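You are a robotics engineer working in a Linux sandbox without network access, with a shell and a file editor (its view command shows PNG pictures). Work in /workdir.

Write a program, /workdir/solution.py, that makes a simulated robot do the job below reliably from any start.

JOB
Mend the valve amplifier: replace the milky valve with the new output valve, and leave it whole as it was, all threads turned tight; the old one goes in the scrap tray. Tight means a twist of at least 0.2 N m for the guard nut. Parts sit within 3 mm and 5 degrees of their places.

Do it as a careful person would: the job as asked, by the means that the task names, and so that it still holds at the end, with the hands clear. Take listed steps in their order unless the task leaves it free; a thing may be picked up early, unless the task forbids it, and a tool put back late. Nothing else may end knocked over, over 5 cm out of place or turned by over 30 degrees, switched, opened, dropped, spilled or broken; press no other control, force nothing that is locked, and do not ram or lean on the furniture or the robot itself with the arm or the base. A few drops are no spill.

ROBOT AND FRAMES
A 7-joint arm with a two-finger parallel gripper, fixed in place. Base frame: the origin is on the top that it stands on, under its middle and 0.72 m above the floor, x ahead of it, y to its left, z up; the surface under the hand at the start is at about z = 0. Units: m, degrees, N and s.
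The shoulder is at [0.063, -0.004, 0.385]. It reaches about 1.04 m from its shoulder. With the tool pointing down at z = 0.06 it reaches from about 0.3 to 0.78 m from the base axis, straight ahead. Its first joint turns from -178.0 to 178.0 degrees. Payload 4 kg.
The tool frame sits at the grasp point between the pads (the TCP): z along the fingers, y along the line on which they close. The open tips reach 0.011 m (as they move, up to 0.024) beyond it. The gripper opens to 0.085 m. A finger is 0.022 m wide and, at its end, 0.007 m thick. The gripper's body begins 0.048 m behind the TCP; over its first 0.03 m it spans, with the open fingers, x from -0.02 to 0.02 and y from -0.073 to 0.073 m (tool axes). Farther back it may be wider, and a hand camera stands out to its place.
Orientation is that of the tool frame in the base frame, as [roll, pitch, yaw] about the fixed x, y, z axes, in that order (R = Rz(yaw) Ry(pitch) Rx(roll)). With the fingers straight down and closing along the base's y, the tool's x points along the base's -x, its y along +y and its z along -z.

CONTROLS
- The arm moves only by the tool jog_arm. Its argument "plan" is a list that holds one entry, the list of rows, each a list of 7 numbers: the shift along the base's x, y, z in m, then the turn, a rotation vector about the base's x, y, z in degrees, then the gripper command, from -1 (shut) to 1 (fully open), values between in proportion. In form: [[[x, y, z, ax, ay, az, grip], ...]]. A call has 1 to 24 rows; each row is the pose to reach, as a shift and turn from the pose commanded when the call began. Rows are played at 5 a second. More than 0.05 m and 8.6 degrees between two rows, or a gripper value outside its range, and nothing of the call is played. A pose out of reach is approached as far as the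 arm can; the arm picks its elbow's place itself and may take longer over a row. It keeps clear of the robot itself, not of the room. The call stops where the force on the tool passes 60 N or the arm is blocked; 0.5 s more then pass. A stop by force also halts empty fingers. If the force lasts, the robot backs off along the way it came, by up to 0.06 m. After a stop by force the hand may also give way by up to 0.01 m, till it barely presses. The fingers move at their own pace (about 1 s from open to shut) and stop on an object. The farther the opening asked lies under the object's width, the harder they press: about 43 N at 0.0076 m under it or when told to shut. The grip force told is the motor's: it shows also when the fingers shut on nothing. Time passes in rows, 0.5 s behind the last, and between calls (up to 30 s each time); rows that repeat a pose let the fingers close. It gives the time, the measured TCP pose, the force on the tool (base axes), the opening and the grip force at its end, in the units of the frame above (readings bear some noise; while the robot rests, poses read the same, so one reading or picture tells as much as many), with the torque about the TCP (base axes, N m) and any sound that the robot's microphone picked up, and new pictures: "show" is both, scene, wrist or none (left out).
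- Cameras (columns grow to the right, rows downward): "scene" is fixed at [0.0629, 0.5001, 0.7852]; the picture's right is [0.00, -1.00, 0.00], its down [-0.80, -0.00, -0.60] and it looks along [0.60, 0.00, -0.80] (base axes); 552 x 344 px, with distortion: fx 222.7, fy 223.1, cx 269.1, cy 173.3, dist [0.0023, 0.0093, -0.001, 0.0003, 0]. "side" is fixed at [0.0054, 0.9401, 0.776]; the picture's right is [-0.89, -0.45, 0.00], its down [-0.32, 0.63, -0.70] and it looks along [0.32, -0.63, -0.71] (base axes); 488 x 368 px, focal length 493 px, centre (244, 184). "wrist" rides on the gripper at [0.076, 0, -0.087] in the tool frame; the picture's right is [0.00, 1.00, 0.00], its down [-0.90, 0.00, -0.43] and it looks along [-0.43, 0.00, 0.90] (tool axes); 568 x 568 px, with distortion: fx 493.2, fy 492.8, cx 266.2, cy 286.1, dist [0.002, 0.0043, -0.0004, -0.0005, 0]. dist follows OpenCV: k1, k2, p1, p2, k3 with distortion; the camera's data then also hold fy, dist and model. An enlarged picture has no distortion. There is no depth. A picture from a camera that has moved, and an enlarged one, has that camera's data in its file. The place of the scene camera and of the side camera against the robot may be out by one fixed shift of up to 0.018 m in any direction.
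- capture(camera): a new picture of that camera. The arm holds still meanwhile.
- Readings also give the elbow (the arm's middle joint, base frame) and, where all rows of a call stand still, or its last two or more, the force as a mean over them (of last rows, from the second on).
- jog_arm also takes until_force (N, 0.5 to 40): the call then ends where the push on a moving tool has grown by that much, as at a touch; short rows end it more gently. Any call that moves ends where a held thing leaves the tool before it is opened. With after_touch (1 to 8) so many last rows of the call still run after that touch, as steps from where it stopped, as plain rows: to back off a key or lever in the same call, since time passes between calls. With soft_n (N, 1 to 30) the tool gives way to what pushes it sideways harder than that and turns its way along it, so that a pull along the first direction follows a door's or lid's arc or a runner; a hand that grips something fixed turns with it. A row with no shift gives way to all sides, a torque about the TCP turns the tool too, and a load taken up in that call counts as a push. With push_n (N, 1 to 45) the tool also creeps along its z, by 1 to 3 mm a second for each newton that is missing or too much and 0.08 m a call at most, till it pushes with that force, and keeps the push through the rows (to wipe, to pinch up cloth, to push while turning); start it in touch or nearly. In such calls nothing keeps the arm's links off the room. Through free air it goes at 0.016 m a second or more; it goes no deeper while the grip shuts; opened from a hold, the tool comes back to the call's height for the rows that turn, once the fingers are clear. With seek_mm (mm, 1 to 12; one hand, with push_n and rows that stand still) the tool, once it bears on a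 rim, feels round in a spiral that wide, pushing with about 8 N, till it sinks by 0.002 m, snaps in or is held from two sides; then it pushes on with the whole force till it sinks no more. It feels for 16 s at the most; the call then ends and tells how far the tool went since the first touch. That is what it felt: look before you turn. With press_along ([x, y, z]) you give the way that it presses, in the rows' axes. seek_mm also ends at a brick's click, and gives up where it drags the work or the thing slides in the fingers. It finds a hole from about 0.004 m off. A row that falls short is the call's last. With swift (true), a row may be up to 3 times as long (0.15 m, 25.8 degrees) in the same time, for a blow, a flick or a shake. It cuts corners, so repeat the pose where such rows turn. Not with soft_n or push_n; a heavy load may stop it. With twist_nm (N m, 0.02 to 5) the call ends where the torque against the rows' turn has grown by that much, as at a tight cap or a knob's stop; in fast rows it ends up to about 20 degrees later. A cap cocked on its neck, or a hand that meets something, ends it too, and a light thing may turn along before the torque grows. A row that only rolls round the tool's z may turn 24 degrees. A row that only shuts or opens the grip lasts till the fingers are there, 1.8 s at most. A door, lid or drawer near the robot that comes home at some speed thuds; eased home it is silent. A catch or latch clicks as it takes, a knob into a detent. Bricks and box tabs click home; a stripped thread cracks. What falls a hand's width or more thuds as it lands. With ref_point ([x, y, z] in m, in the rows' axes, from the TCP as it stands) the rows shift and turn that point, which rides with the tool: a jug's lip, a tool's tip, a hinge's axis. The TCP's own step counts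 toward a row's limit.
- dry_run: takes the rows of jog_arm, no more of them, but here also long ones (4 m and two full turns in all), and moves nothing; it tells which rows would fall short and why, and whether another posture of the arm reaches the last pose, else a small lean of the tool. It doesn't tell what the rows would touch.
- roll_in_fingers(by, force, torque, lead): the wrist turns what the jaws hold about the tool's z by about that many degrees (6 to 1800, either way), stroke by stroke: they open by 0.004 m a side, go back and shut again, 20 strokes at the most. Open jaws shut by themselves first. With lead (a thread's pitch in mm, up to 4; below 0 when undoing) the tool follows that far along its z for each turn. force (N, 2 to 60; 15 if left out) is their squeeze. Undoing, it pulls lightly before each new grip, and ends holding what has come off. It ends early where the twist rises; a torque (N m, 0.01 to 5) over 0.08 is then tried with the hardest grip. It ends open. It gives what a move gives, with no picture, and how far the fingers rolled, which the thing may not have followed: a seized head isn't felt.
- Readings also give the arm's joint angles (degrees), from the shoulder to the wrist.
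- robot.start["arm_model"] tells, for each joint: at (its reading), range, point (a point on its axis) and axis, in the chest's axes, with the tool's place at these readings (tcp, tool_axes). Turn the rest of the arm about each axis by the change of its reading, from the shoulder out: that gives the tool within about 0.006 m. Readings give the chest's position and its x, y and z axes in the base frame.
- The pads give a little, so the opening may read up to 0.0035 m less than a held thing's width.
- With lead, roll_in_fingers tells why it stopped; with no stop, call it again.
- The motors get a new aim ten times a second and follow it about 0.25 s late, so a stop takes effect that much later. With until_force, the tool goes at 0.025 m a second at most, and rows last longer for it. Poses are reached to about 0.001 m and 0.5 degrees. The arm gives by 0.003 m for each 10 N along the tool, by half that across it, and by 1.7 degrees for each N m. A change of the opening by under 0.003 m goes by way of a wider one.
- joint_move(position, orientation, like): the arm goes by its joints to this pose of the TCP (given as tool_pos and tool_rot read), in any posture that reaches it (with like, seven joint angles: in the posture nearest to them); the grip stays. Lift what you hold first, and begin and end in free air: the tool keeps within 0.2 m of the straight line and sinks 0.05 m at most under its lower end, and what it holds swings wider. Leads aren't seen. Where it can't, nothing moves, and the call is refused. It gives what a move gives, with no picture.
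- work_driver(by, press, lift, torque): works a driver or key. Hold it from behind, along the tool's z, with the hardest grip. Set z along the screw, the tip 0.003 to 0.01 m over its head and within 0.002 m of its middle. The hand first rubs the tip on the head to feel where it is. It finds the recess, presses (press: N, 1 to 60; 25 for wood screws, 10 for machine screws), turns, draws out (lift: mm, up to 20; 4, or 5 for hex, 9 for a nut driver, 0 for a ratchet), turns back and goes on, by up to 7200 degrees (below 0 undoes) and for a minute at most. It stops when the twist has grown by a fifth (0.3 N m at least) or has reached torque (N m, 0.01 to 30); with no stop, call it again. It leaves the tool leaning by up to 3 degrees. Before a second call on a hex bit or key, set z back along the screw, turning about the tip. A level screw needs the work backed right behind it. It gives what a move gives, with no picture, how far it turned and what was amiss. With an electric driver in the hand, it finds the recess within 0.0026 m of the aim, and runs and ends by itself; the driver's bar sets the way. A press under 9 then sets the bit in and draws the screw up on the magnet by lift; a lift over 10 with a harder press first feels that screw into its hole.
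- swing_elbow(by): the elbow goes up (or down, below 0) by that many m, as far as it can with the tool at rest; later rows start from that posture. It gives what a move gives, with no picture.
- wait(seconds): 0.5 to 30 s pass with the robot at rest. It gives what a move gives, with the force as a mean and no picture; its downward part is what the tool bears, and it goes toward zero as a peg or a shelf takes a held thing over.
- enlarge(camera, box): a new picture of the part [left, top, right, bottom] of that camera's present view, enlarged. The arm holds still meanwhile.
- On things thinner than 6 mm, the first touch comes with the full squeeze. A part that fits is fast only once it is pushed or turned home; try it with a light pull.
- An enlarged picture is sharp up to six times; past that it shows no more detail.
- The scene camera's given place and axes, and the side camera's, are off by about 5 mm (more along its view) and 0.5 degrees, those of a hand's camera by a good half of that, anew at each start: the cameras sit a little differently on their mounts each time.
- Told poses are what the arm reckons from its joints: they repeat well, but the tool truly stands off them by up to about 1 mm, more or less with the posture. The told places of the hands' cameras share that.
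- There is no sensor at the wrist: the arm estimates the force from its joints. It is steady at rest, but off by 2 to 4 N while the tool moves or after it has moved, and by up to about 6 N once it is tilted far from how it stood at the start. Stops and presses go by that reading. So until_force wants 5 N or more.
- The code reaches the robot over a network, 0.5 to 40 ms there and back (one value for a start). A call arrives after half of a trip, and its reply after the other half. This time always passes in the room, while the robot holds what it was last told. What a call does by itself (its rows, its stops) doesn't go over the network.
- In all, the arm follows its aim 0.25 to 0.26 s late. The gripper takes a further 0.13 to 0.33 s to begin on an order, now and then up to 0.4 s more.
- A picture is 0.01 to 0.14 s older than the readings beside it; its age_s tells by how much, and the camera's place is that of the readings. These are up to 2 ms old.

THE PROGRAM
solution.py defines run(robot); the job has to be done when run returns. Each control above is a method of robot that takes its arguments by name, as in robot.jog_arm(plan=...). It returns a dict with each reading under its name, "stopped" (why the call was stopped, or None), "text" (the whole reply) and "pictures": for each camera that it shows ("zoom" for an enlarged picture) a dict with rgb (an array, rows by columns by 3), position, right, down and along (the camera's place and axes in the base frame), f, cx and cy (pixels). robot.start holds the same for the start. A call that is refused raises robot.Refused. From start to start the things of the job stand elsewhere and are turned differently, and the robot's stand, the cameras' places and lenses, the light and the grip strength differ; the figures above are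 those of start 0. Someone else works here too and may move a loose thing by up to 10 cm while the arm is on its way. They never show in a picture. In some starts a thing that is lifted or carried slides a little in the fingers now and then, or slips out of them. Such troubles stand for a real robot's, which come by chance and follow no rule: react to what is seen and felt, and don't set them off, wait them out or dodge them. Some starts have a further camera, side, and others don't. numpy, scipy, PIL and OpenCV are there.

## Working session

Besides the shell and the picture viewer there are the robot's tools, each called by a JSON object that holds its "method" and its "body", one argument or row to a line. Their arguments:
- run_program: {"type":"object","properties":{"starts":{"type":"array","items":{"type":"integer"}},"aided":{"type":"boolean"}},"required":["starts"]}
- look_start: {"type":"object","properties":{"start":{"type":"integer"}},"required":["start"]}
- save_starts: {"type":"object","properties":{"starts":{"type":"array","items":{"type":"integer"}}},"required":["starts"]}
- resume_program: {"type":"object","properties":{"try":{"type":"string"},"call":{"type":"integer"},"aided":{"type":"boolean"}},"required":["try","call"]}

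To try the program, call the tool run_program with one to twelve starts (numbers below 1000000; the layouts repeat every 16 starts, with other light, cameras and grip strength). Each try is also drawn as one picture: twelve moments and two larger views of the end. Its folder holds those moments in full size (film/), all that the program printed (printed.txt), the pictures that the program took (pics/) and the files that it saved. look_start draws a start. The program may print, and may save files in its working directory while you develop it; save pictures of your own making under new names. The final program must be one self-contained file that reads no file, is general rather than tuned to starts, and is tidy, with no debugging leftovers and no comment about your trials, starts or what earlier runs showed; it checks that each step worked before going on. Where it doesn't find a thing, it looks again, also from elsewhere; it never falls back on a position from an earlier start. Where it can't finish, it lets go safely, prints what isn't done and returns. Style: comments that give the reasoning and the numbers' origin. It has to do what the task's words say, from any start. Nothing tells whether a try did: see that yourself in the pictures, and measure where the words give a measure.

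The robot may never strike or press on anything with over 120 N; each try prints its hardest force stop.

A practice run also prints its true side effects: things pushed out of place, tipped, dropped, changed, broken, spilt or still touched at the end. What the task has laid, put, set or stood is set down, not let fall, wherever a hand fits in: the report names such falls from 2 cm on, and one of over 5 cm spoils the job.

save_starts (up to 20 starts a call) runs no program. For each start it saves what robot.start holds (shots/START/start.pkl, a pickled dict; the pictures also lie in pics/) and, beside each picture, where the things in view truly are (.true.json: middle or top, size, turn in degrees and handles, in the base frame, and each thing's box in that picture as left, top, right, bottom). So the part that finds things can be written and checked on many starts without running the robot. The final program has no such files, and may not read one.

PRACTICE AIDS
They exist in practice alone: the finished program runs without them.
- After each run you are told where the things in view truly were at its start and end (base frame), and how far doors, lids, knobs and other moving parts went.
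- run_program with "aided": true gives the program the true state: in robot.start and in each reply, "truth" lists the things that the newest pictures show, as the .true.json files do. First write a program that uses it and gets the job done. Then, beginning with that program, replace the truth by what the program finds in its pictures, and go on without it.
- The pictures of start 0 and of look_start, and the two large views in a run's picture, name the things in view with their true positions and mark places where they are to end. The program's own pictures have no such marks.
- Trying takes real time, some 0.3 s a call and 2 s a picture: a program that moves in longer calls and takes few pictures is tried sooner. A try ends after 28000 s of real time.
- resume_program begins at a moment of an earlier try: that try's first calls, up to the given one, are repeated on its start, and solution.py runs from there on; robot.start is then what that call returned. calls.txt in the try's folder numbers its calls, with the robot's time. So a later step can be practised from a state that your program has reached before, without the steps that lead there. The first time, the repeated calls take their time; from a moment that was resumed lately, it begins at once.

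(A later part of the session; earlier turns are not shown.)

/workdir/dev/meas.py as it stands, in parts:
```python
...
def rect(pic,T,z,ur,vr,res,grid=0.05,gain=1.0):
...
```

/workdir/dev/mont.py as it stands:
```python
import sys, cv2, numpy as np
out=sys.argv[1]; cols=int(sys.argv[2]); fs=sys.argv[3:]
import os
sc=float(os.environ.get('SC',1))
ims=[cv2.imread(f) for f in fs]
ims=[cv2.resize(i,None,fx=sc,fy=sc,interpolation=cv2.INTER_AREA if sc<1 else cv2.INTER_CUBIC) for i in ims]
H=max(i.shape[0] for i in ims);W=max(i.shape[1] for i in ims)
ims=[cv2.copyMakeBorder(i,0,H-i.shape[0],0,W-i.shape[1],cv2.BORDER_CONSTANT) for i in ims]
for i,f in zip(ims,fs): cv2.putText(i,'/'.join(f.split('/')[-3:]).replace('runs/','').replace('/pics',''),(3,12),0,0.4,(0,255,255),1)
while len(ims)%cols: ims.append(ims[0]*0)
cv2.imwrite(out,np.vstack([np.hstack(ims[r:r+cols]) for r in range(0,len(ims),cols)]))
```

```bash
cd /workdir; ls; ls dev runs runs/013_start0; cat dev/base.py; cat dev/meas.py
```

```text
dev
pics
runs
shots
solution.py
start0
tab.py
dev:
base.py
e1.py
e10.py
e2.py
e3.py
e4.py
e5.py
e6.py
e7.py
e8.py
e9.py
meas.py
mont.py

runs:
002_start10
003_start0
004_start0
005_start0
006_start0
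007_start0
008_start0
009_start0
009_start13
009_start2
009_start6
010_start0
010_start2
010_start6
011_start0
012_start0
013_start0
013_start4

runs/013_start0:
calls.txt
film
film.png
g0.pkl
g0.png
g30.pkl
g30.png
g40.pkl
g40.png
g60.pkl
g60.png
g85.pkl
g85.png
pics
printed.txt
solution.py
w0.pkl
w0.png
w30.pkl
w30.png
w40.pkl
w40.png
w60.pkl
w60.png
w85.pkl
w85.png
import numpy as np, cv2, pickle, json
from scipy.spatial.transform import Rotation as Rot

def rot_of(rpy): return Rot.from_euler('xyz', rpy, degrees=True).as_matrix()
def rpy_of(R): return Rot.from_matrix(R).as_euler('xyz', degrees=True)
def rotv(v): return Rot.from_rotvec(v,degrees=True).as_matrix()
def unit(v):
    v=np.asarray(v,float); return v/np.linalg.norm(v)
def frame(z, x):
    z=unit(z); x=unit(np.asarray(x,float)-z*np.dot(x,z)); return np.column_stack([x,np.cross(z,x),z])
Z=np.array([0,0,1.0])
CAM_P=np.array([0.076,0,-0.087]); CAM_A=np.array([-0.431,0,0.902])
class Arm:
    """p,R: commanded; mp,mR: measured"""
    def __init__(s, robot):
        s.r=robot; s.grip=1.0; s.take(robot.start); s.p=s.mp.copy(); s.R=s.mR.copy()
    def take(s,rep):
        s.rep=rep; s.mp=np.array(rep['tool_pos']); s.mR=rot_of(rep['tool_rot']); s.q=np.array(rep['joint angles']); return rep
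    def sync(s): s.p=s.mp.copy(); s.R=s.mR.copy()
    def rows(s,rows,**kw):
        rep=s.take(s.r.jog_arm(plan=[rows],**kw))
        d=np.array(rows[-1][:3]); rv=np.array(rows[-1][3:6])
        if rep['stopped'] or 'out of reach' in rep['text']:
            print('STOP',rep['stopped'] or 'reach'); s.sync()
        else:
            s.p=s.p+d; s.R=rotv(rv)@s.R
        return rep
    def go(s,p=None,R=None,grip=None,step=0.045,turn=8.0,**kw):
        p=s.p if p is None else np.asarray(p,float); R=s.R if R is None else R
        if grip is not None: s.grip=grip
        while True:
            d=p-s.p; rv=Rot.from_matrix(R@s.R.T).as_rotvec(degrees=True)
            n=max(1,int(np.ceil(max(np.linalg.norm(d)/step,np.linalg.norm(rv)/turn))))
            m=min(n,24)
            rep=s.rows([[*map(float,d*k/n),*map(float,rv*k/n),s.grip] for k in range(1,m+1)],**kw)
            if m==n or rep['stopped'] or 'out of reach' in rep['text']: return rep
    def jm(s,p,R,like=None):
        kw={} if like is None else dict(like=[float(x) for x in like])
        rep=s.take(s.r.joint_move(position=[float(x) for x in p],orientation=[float(x) for x in rpy_of(R)],**kw))
        s.p=np.array(p,float); s.R=R; return rep
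    def look(s,target,dist,along,xdir):
        along=unit(along); up=unit(np.asarray(xdir,float)-along*np.dot(xdir,along))
        x=0.902*up-0.431*along; z=0.431*up+0.902*along
        R=frame(z,x); return np.asarray(target)-along*dist-R@CAM_P, R
    def snap(s,name,cam='wrist',box=None):
        if box is None:
            r=s.r.capture(camera=cam); pic=r['pictures'][cam]
        else:
            r=s.r.enlarge(camera=cam,box=[int(b) for b in box]); pic=r['pictures']['zoom']
        pic['tool_pos']=s.mp; pic['tool_R']=s.mR; pic['truth']=r.get('truth')
        pickle.dump(pic,open(name+'.pkl','wb'))
        cv2.imwrite(name+'.png',pic['rgb'][:,:,::-1]); return pic
    def zoom(s,name,P,half=48):
        d=s.mR.T@(np.asarray(P)-s.mp)-CAM_P
        z=d@CAM_A; u=266.2+493.2*d[1]/z; v=286.1+492.8*(d@np.array([-0.902,0,-0.431]))/z
        u=np.clip(u,half,567-half); v=np.clip(v,half,567-half)
        return s.snap(name,box=[u-half,v-half,u+half,v+half])
def project(pic,P):
    d=np.asarray(P,float)-pic['position']; z=d@pic['along']
    return np.stack([pic['cx']+pic['f']*(d@pic['right'])/z, pic['cy']+pic.get('fy',pic['f'])*(d@pic['down'])/z],-1)
def truth(rep,name):
    return [x for x in rep['truth'] if x['name']==name]
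def brief(r,tag=''):
    import re
    t=' '.join(l for l in r['text'].split('\n') if not l.startswith(('chest','elbow','joints allow','mean force')))
    for x,y in [('tool_',''),('ft_force','F'),('gripper_width','w'),('finger_force','g'),('joint angles','q'),('moment','M'),(': ',' '),(', ',',')]: t=t.replace(x,y)
    print(tag,'|',t)
def show(robot,names,cam='wrist'):
    r=robot.capture(camera=cam)
    for n in names: print('   T',n,[(t['centre'],t['yaw'],t['tilt'],t['foot_top_z']) for t in truth(r,n)])
    return r
def hold(a,grip,n=1):
    a.grip=grip
    return a.rows([[0,0,0,0,0,0,grip]]*n)
def G(w): return float(np.clip(w/0.0852*2-1,-1,1))
def spin(a,deg,dz=0,pre=None,post=None,step=23.0,**kw):
    n=int(np.ceil(abs(deg)/step)); ax=-a.R[:,2]
    rows=[]
    if pre is not None: a.grip=pre; rows.append([0,0,0,0,0,0,pre])
    rows+=[[0,0,dz*k/n,*map(float,ax*deg*k/n),a.grip] for k in range(1,n+1)]
    if post is not None: a.grip=post; rows.append(rows[-1][:6]+[post])
    return a.rows(rows,**kw)
import numpy as np, cv2, pickle, json, sys
sys.path.insert(0,'/workdir/dev')
from base import *
def loadpic(png):
    j=json.load(open(png.replace('.png','.json')))
    for k in ('position','right','down','along'): j[k]=np.array(j[k])
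    j['rgb']=cv2.imread(png)[:,:,::-1].copy(); return j
def ampT(c,yaw):
    a=np.radians(yaw); return np.array([c[0],c[1],0]), np.array([[np.cos(a),-np.sin(a),0],[np.sin(a),np.cos(a),0],[0,0,1]])
def rect(pic,T,z,ur,vr,res,grid=0.05,gain=1.0):
    us=np.arange(ur[0],ur[1],res); vs=np.arange(vr[1],vr[0],-res)
    U,V=np.meshgrid(us,vs); P=np.stack([U,V,U*0+z],-1)@T[1].T+T[0]
    q=project(pic,P).astype(np.float32)
    im=cv2.remap(pic['rgb'][:,:,::-1].copy(),q[...,0],q[...,1],cv2.INTER_CUBIC)
    im=np.clip(im*gain,0,255).astype(np.uint8)
    for u in np.arange(np.ceil(ur[0]/grid)*grid,ur[1],grid):
        x=int(round((u-ur[0])/res)); im[::4,x]=(255,255,0); cv2.putText(im,'%d'%round(u*1000),(x+2,10),0,0.35,(0,255,255),1)
    for v in np.arange(np.ceil(vr[0]/grid)*grid,vr[1],grid):
        y=min(int(round((vr[1]-v)/res)),im.shape[0]-1); im[y,::4]=(255,255,0); cv2.putText(im,'%d'%round(v*1000),(2,y-2),0,0.35,(0,255,255),1)
    return im
def ray(pic,px):
    return unit(pic['along']+pic['right']*(px[0]-pic['cx'])/pic['f']+pic['down']*(px[1]-pic['cy'])/pic.get('fy',pic['f']))
def tri(obs):
    A=np.zeros((3,3)); b=np.zeros(3)
    for pic,px in obs:
        d=ray(pic,px); M=np.eye(3)-np.outer(d,d); A+=M; b+=M@pic['position']
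    return np.linalg.solve(A,b)
def onz(pic,px,z):
    d=ray(pic,px); return pic['position']+d*(z-pic['position'][2])/d[2]
```

View /workdir/start0/pics/000_scene.png

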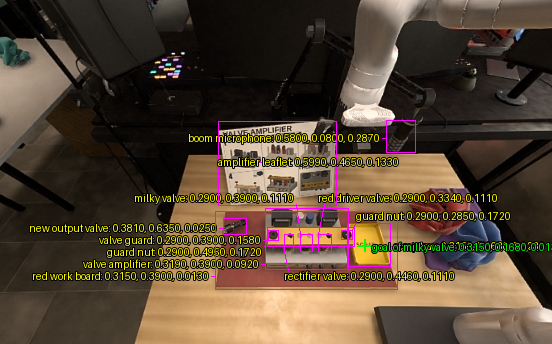

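View /workdir/start0/pics/000_wrist.png

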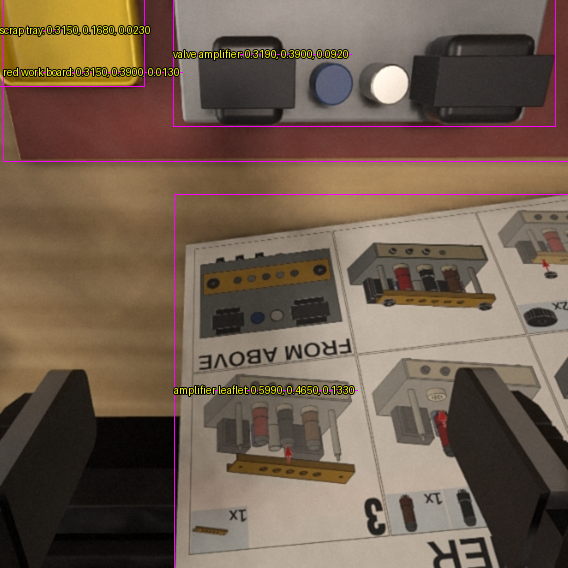

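```bash
cd /workdir; cat dev/e10.py; cat runs/013_start0/printed.txt | cut -c1-300 | head -30; SC=0.7 python3 dev/mont.py /tmp/m.png 3 runs/013_start0/g85.png runs/013_start0/g40.png runs/013_start0/g0.png runs/013_start0/w85.png runs/013_start0/w40.png runs/013_start0/w0.png
```

```text
def run(robot):
    a=Arm(robot)
    R0=frame(-Z,[-1,0,0])
    if a.q[1]<0:
        for p,like in [([0.4,0.15,0.42],[24,15,0,90,0,75,110])]:
            try:
                brief(a.jm(p,R0,like),'jm')
            except robot.Refused as e:
                print('refused',e)
        for k in range(2):
            try:
                brief(a.take(robot.swing_elbow(by=0.5)),'swing')
            except robot.Refused as e:
                print('refused',e)
        return
    side=robot.start['pictures']['side']
    P=np.array([0.2,0.56,0.33]); al=unit(P-side['position'])
    rt=unit(np.cross(al,Z)); dn=np.cross(al,rt)
    z=-Z; h=unit(al*[1,1,0])
    R=frame(unit(dn+0.0*al),al)
    R=frame(unit(-Z*0.94-h*0.34),al)
    a.go(P,R,grip=1); brief(a.rep)
    q=project(side,P-R[:,2]*0.03)
    for w in (0.085,0.06,0.04,0.03,0.0):
        brief(hold(a,G(w))); a.snap(f'g{int(w*1000)}','side',[q[0]-90,q[1]-68,q[0]+90,q[1]+68]); a.snap(f'w{int(w*1000)}')
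    hold(a,G(0.04)); q=project(side,P-R[:,2]*0.1)
    a.snap('full0','side',[q[0]-180,q[1]-136,q[0]+180,q[1]+136])
    R2=R@rotv([0,0,90]); a.go(P,R2); brief(a.rep)
    a.snap('full1','side',[q[0]-180,q[1]-136,q[0]+180,q[1]+136])
 | time 4.0 pos [0.1999,0.5603,0.3296] rot [180.0,20.1,-63.0] F [-0.1,-0.6,0.3] M [0.21,0.1,0.29] w 0.0852 g 0.0 q [35.8,77.5,-113.9,81.6,81.8,95.0,175.1]
 | time 4.7 pos [0.1997,0.5599,0.33] rot [-180.0,20.0,-63.0] F [-0.2,-0.5,0.2] M [0.14,0.13,0.24] w 0.0852 g 0.1 q [35.8,77.3,-113.8,81.7,81.7,95.0,175.1]
 | time 6.2 pos [0.1997,0.5599,0.33] rot [-180.0,20.0,-63.0] F [-0.4,-0.4,0.3] M [0.12,0.1,0.23] w 0.0604 g 0.0 q [35.8,77.3,-113.8,81.7,81.7,95.0,175.1]
 | time 7.6 pos [0.1997,0.5599,0.33] rot [-180.0,20.0,-63.0] F [-0.2,-0.4,0.4] M [0.11,0.15,0.23] w 0.0404 g 0.1 q [35.8,77.3,-113.8,81.7,81.7,95.0,175.1]
 | time 8.9 pos [0.1997,0.5599,0.3299] rot [-180.0,20.0,-63.0] F [-0.1,-0.4,0.6] M [0.1,0.16,0.23] w 0.0304 g 0.2 q [35.8,77.3,-113.8,81.7,81.7,95.0,175.1]
 | time 10.3 pos [0.1997,0.5599,0.3299] rot [-180.0,20.0,-63.0] F [-0.1,-0.3,0.8] M [0.06,0.15,0.24] w 0.0 g 31.8 q [35.8,77.3,-113.8,81.7,81.7,95.0,175.1]
Traceback (most recent call last):
  File "solution.py", line 109, in run
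    a.snap('full0','side',[q[0]-180,q[1]-136,q[0]+180,q[1]+136])
    ~~~~~~^^^^^^^^^^^^^^^^^^^^^^^^^^^^^^^^^^^^^^^^^^^^^^^^^^^^^^
  File "solution.py", line 49, in snap
    r=s.r.enlarge(camera=cam,box=[int(b) for b in box]); pic=r['pictures']['zoom']
Refused: -21 is not a number from 0 to 368
```

View /tmp/m.png

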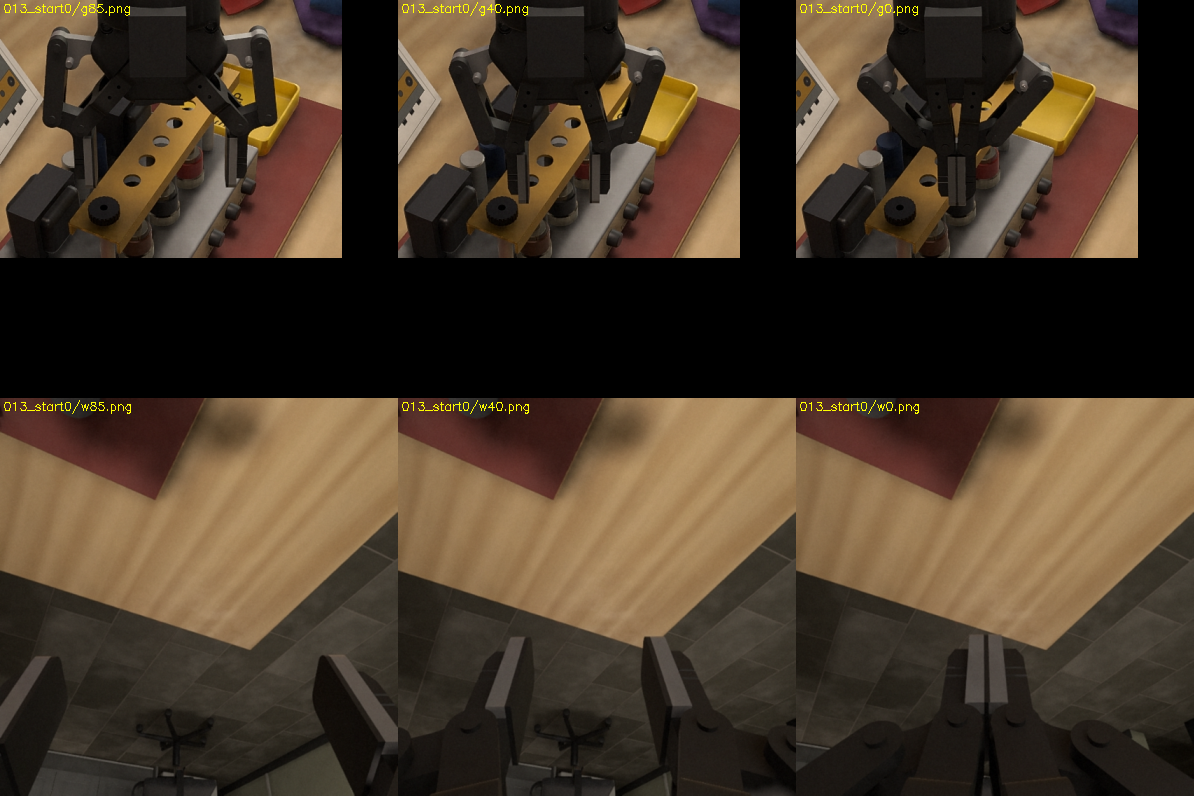

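```bash
cd /workdir; cat > /tmp/p.py <<'E'
import sys; sys.path.insert(0,'dev')
from meas import *
ims=[]
for n in ('g85','g60','g40','g30'):
    pic=pickle.load(open(f'runs/013_start0/{n}.pkl','rb'))
    R=pic['tool_R']; p=pic['tool_pos']
    T=(p,np.column_stack([R[:,1],-R[:,2],R[:,0]]))
    ims.append(rect(pic,T,0.0,(-0.09,0.09),(-0.04,0.10),0.0003,grid=0.01,gain=2.2))
cv2.imwrite('/tmp/m.png',np.vstack([np.hstack(ims[:2]),np.hstack(ims[2:])]))
E
python3 /tmp/p.py
```

```text
(no output)
```

View /tmp/m.png

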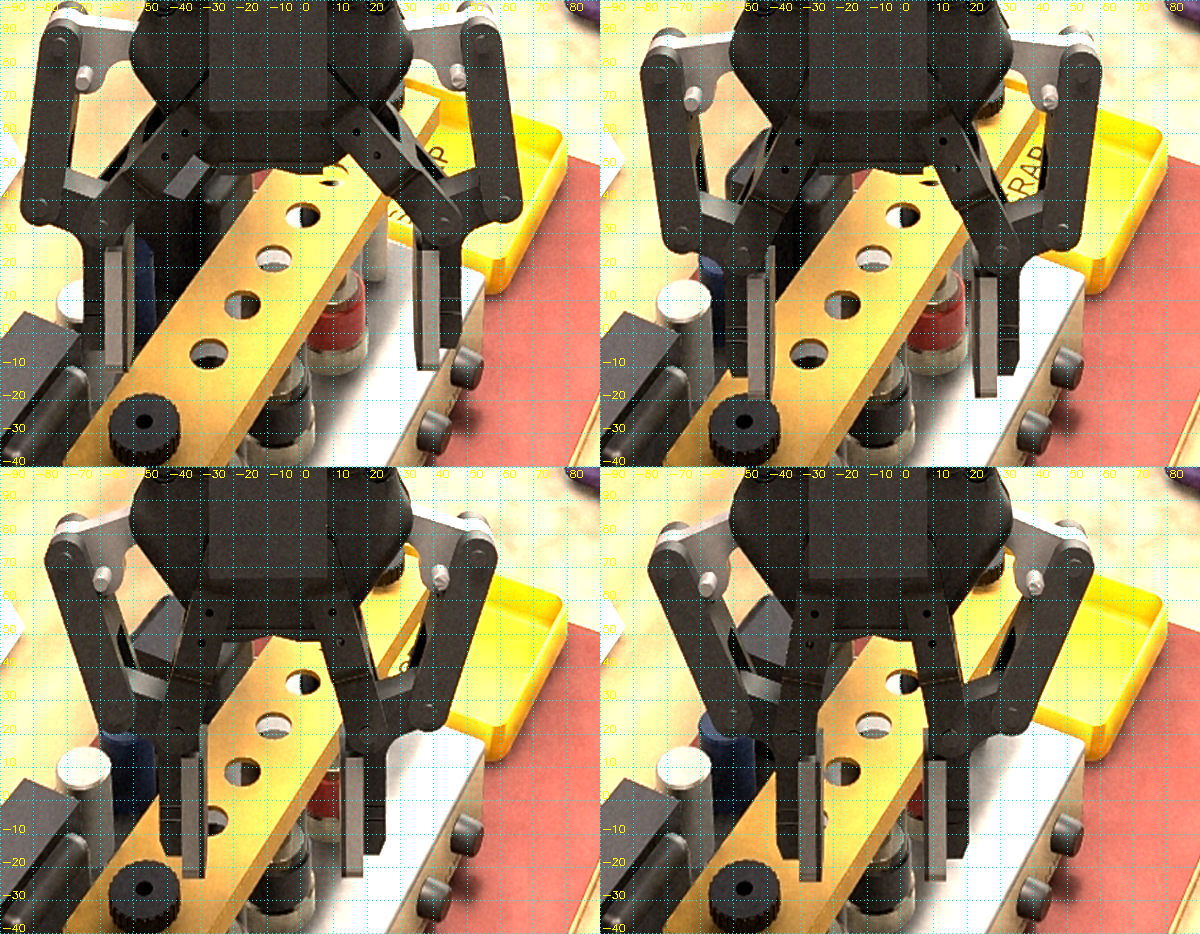

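```bash
cd /workdir; python3 - <<'E'
import pickle,json,numpy as np,glob
s=pickle.load(open('shots/0/start.pkl','rb'))
print(s.keys()); print(json.dumps(s['arm_model'],default=lambda x:np.round(x,4).tolist())[:1500])
print(s['chest position'],s['chest axes'])
for k in range(16):
    s=pickle.load(open(f'shots/{k}/start.pkl','rb'))
    T={}
    for f in glob.glob(f'shots/{k}/pics/*.true.json'):
        j=json.load(open(f))
        for t in (j if isinstance(j,list) else j['things']): T.setdefault(t['name'],t)
    g=T['valve guard']; a=np.radians(g['yaw']); R=np.array([[np.cos(a),-np.sin(a),0],[np.sin(a),np.cos(a),0],[0,0,1]])
    f=lambda p:np.round((np.array(p)-[*g['centre'][:2],0])@R,3).tolist()
    n=T['new output valve']
    print(k,g['centre'],g['yaw'],'new',f(n['centre']),round(n['yaw']-g['yaw']),n['tilt'],'tray',f(T['scrap tray']['centre'])[:2],round(T['scrap tray']['yaw']-g['yaw']),'sh',f([0.06,0,0])[:2],'cam',f(s['pictures']['scene']['position']),'side' in s['pictures'],'mic',f(T['boom microphone']['centre']) if 'boom microphone' in T else None)
E
SC=0.55 python3 dev/mont.py /tmp/m.png 4 $(for k in $(seq 0 15); do ls shots/$k/pics/*scene.png; done)
```

```text
dict_keys(['stopped', 'text', 'time', 'tool_pos', 'tool_rot', 'ft_force', 'moment', 'gripper_width', 'finger_force', 'joint angles', 'elbow', 'chest position', 'chest axes', 'pictures', 'arm_model'])
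{"at": [37.82, 27.18, -4.63, 76.5, 2.2, 76.36, 137.56], "range": [[-175.0, 175.0], [-126.0, 126.0], [-175.0, 175.0], [2.0, 145.0], [-175.0, 175.0], [-117.0, 117.0], [-175.0, 175.0]], "point": [[0.06, 0.0, -0.1283], [0.0633, -0.0042, 0.0], [0.1431, 0.0496, 0.1872], [0.2148, 0.1133, 0.3746], [0.36, 0.2548, 0.3258], [0.4358, 0.3244, 0.3009], [0.4359, 0.3246, 0.1335]], "axis": [[0.0, 0.0, 1.0], [-0.6132, 0.7899, 0.0], [-0.3608, -0.2801, -0.8896], [-0.6679, 0.7433, 0.0369], [-0.7172, -0.6561, 0.235], [-0.6751, 0.7377, -0.0005], [-0.001, -0.0002, 1.0]], "slides": [false, false, false, false, false, false, false], "tcp": [0.436, 0.3246, -0.0086], "tool_axes": [[-1.0, -0.0004, -0.001], [-0.0004, 1.0, 0.0002], [0.001, 0.0002, -1.0]]}
[-0.0001, 0.0, 0.3848] [[1.0, 0.0004, 0.0], [-0.0004, 1.0, 0.0], [0.0, 0.0, 1.0]]
0 [0.29, 0.39, 0.158] -90.0 new [-0.245, 0.091, 0.025] 118 92 tray [0.222, 0.025] 0 sh [0.39, -0.23] cam [-0.11, -0.227, 0.785] True mic [0.31, 0.29, 0.287]Traceback (most recent call last):
  File "<stdin>", line 14, in <module>
KeyError: 'scrap tray'
```

View /tmp/m.png

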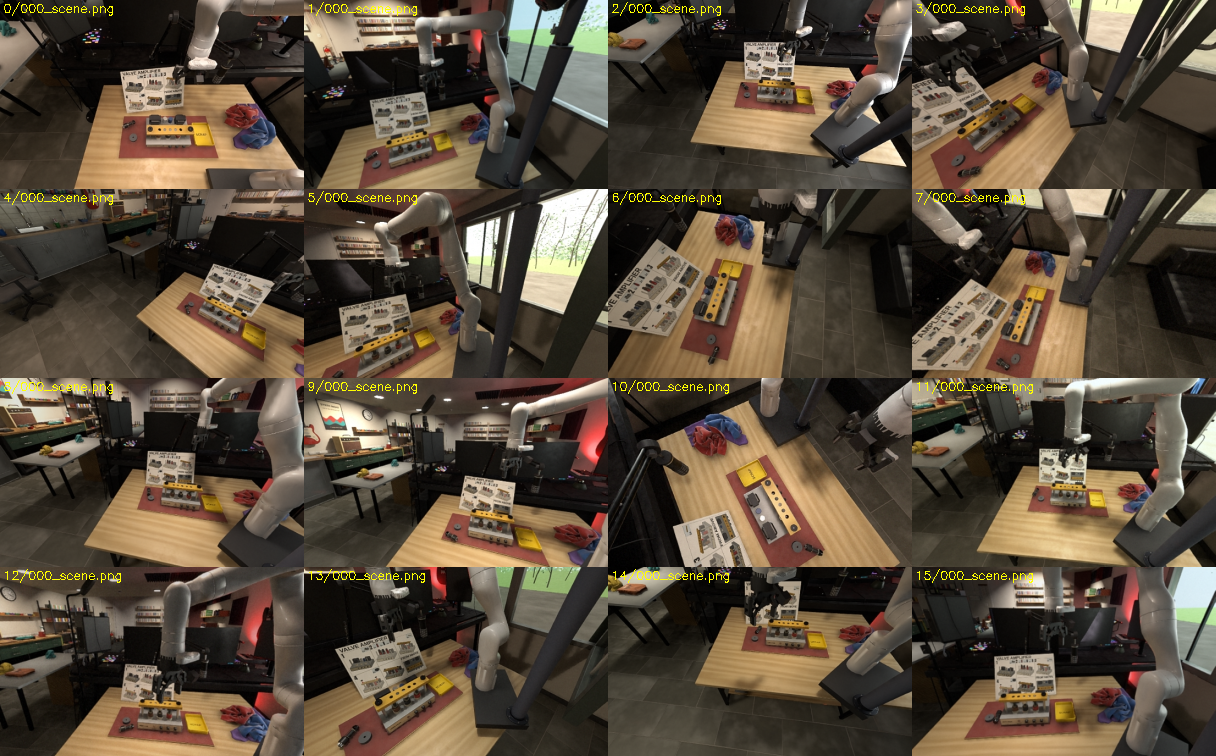

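```bash
cd /workdir; cat > dev/lay.py <<'E'
import pickle,json,numpy as np,glob
def layout(k):
    s=pickle.load(open(f'/workdir/shots/{k}/start.pkl','rb'))
    T={}
    for f in glob.glob(f'/workdir/shots/{k}/pics/*.true.json'):
        j=json.load(open(f))
        for t in (j if isinstance(j,list) else j['things']): T.setdefault(t['name'],t)
    return s,T
if __name__=='__main__':
  for k in range(16):
    s,T=layout(k)
    g=T['valve guard']; a=np.radians(g['yaw']); R=np.array([[np.cos(a),-np.sin(a),0],[np.sin(a),np.cos(a),0],[0,0,1]])
    f=lambda p:np.round((np.array(p)-[*g['centre'][:2],0])@R,3).tolist()
    h=lambda n:f(T[n]['centre']) if n in T else None
    n=T['new output valve']
    print(k,g['centre'],g['yaw'],'new',f(n['centre']),round(n['yaw']-g['yaw']),n['tilt'],'tray',h('scrap tray'),'sh',f([0.06,0,0])[:2],'cam',f(s['pictures']['scene']['position']),f(s['pictures']['side']['position']) if 'side' in s['pictures'] else None,'tcp',f(s['tool_pos']))
E
python3 dev/lay.py
```

```text
0 [0.29, 0.39, 0.158] -90.0 new [-0.245, 0.091, 0.025] 118 92 tray [0.222, 0.025, 0.023] sh [0.39, -0.23] cam [-0.11, -0.227, 0.785] [-0.55, -0.285, 0.776] tcp [0.065, 0.146, 0.376]
1 [0.552, 0.212, 0.158] -135.0 new [-0.249, 0.076, 0.025] 298 92 tray None sh [0.498, -0.198] cam [0.052, -0.647, 0.792] [-0.749, -0.645, 0.859] tcp [0.172, 0.035, 0.463]
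2 [0.481, 0.141, 0.158] -135.0 new [-0.242, 0.091, 0.024] 224 91 tray [0.221, 0.025, 0.023] sh [0.397, -0.198] cam [-0.057, -0.65, 0.786] [-0.612, -0.45, 1.126] tcp [0.034, -0.025, 0.388]
3 [0.552, 0.141, 0.158] -135.0 new [-0.194, -0.094, 0.025] 226 92 tray [0.222, 0.024, 0.023] sh [0.448, -0.248] cam [-0.007, -0.479, 0.627] [0.489, -0.427, 0.868] tcp [0.031, -0.038, 0.396]
4 [0.516, 0.106, 0.158] -135.0 new [-0.21, -0.069, 0.024] 41 91 tray [0.222, 0.025, 0.023] sh [0.397, -0.247] cam [-0.066, -0.702, 0.789] [-0.74, -0.563, 0.97] tcp [0.155, 0.055, 0.396]
5 [0.516, 0.106, 0.158] -135.0 new [-0.235, 0.038, 0.025] -43 92 tray [0.222, 0.025, 0.023] sh [0.397, -0.247] cam [0.063, -0.591, 0.636] [-0.702, -0.389, 1.083] tcp [0.11, 0.082, 0.42]
6 [0.29, 0.49, 0.158] -90.0 new [-0.279, -0.034, 0.023] 81 90 tray None sh [0.49, -0.23] cam [-0.152, -0.238, 0.782] [-0.848, -0.587, 0.859] tcp [0.122, -0.213, 0.465]
7 [0.29, 0.39, 0.158] -90.0 new [-0.247, 0.063, 0.025] -16 92 tray [0.222, 0.025, 0.023] sh [0.39, -0.23] cam [-0.099, -0.238, 0.784] [-0.554, -0.413, 0.715] tcp [0.146, 0.196, 0.394]
8 [0.446, 0.106, 0.158] -135.0 new [-0.238, 0.067, 0.024] 9 91 tray [0.223, 0.025, 0.023] sh [0.348, -0.198] cam [-0.108, -0.647, 0.632] [-0.65, -0.694, 0.909] tcp [0.096, 0.217, 0.364]
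9 [0.481, 0.141, 0.158] -135.0 new [-0.227, -0.087, 0.024] 250 91 tray [0.221, 0.025, 0.023] sh [0.397, -0.198] cam [-0.061, -0.645, 0.636] [-0.588, -0.444, 0.669] tcp [0.072, 0.035, 0.421]
10 [0.29, 0.49, 0.158] -90.0 new [-0.256, -0.055, 0.024] -51 91 tray None sh [0.49, -0.23] cam [-0.004, 0.107, 0.782] [-0.482, -0.404, 0.839] tcp [0.031, -0.198, 0.416]
11 [0.516, 0.177, 0.158] -135.0 new [-0.267, 0.063, 0.025] 166 92 tray None sh [0.448, -0.197] cam [-0.006, -0.647, 0.789] [-0.413, -0.41, 0.825] tcp [0.001, -0.087, 0.423]
12 [0.552, 0.141, 0.158] -135.0 new [-0.193, -0.059, 0.024] 302 91 tray None sh [0.448, -0.248] cam [-0.007, -0.694, 0.636] [-0.811, -0.468, 1.002] tcp [0.031, -0.262, 0.38]
13 [0.446, 0.106, 0.158] -135.0 new [-0.257, 0.058, 0.025] 299 92 tray [0.223, 0.025, 0.023] sh [0.348, -0.198] cam [-0.107, -0.426, 0.629] [0.365, -0.305, 0.893] tcp [0.067, 0.086, 0.391]
14 [0.481, 0.071, 0.158] -135.0 new [-0.194, 0.103, 0.025] -20 92 tray None sh [0.348, -0.247] cam [-0.106, -0.701, 0.626] [-0.406, -0.323, 0.89] tcp [-0.139, -0.283, 0.368]
15 [0.587, 0.177, 0.158] -135.0 new [-0.164, 0.008, 0.025] 1 92 tray [0.222, 0.025, 0.023] sh [0.498, -0.247] cam [0.153, -0.589, 0.634] [-0.695, -0.657, 0.835] tcp [0.168, -0.019, 0.452]
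```

```bash
cd /workdir; SC=0.7 python3 dev/mont.py /tmp/m.png 3 runs/003_start0/top.png runs/003_start0/new.png runs/003_start0/newz.png runs/003_start0/front.png runs/007_start0/n0.png runs/007_start0/n1.png; SC=0.7 python3 dev/mont.py /tmp/m2.png 3 runs/005_start0/nut0.png runs/005_start0/nonuts.png runs/005_start0/guard0.png runs/005_start0/noguard.png runs/007_start0/s1.png runs/006_start0/v1.png
```

```text
(no output)
```

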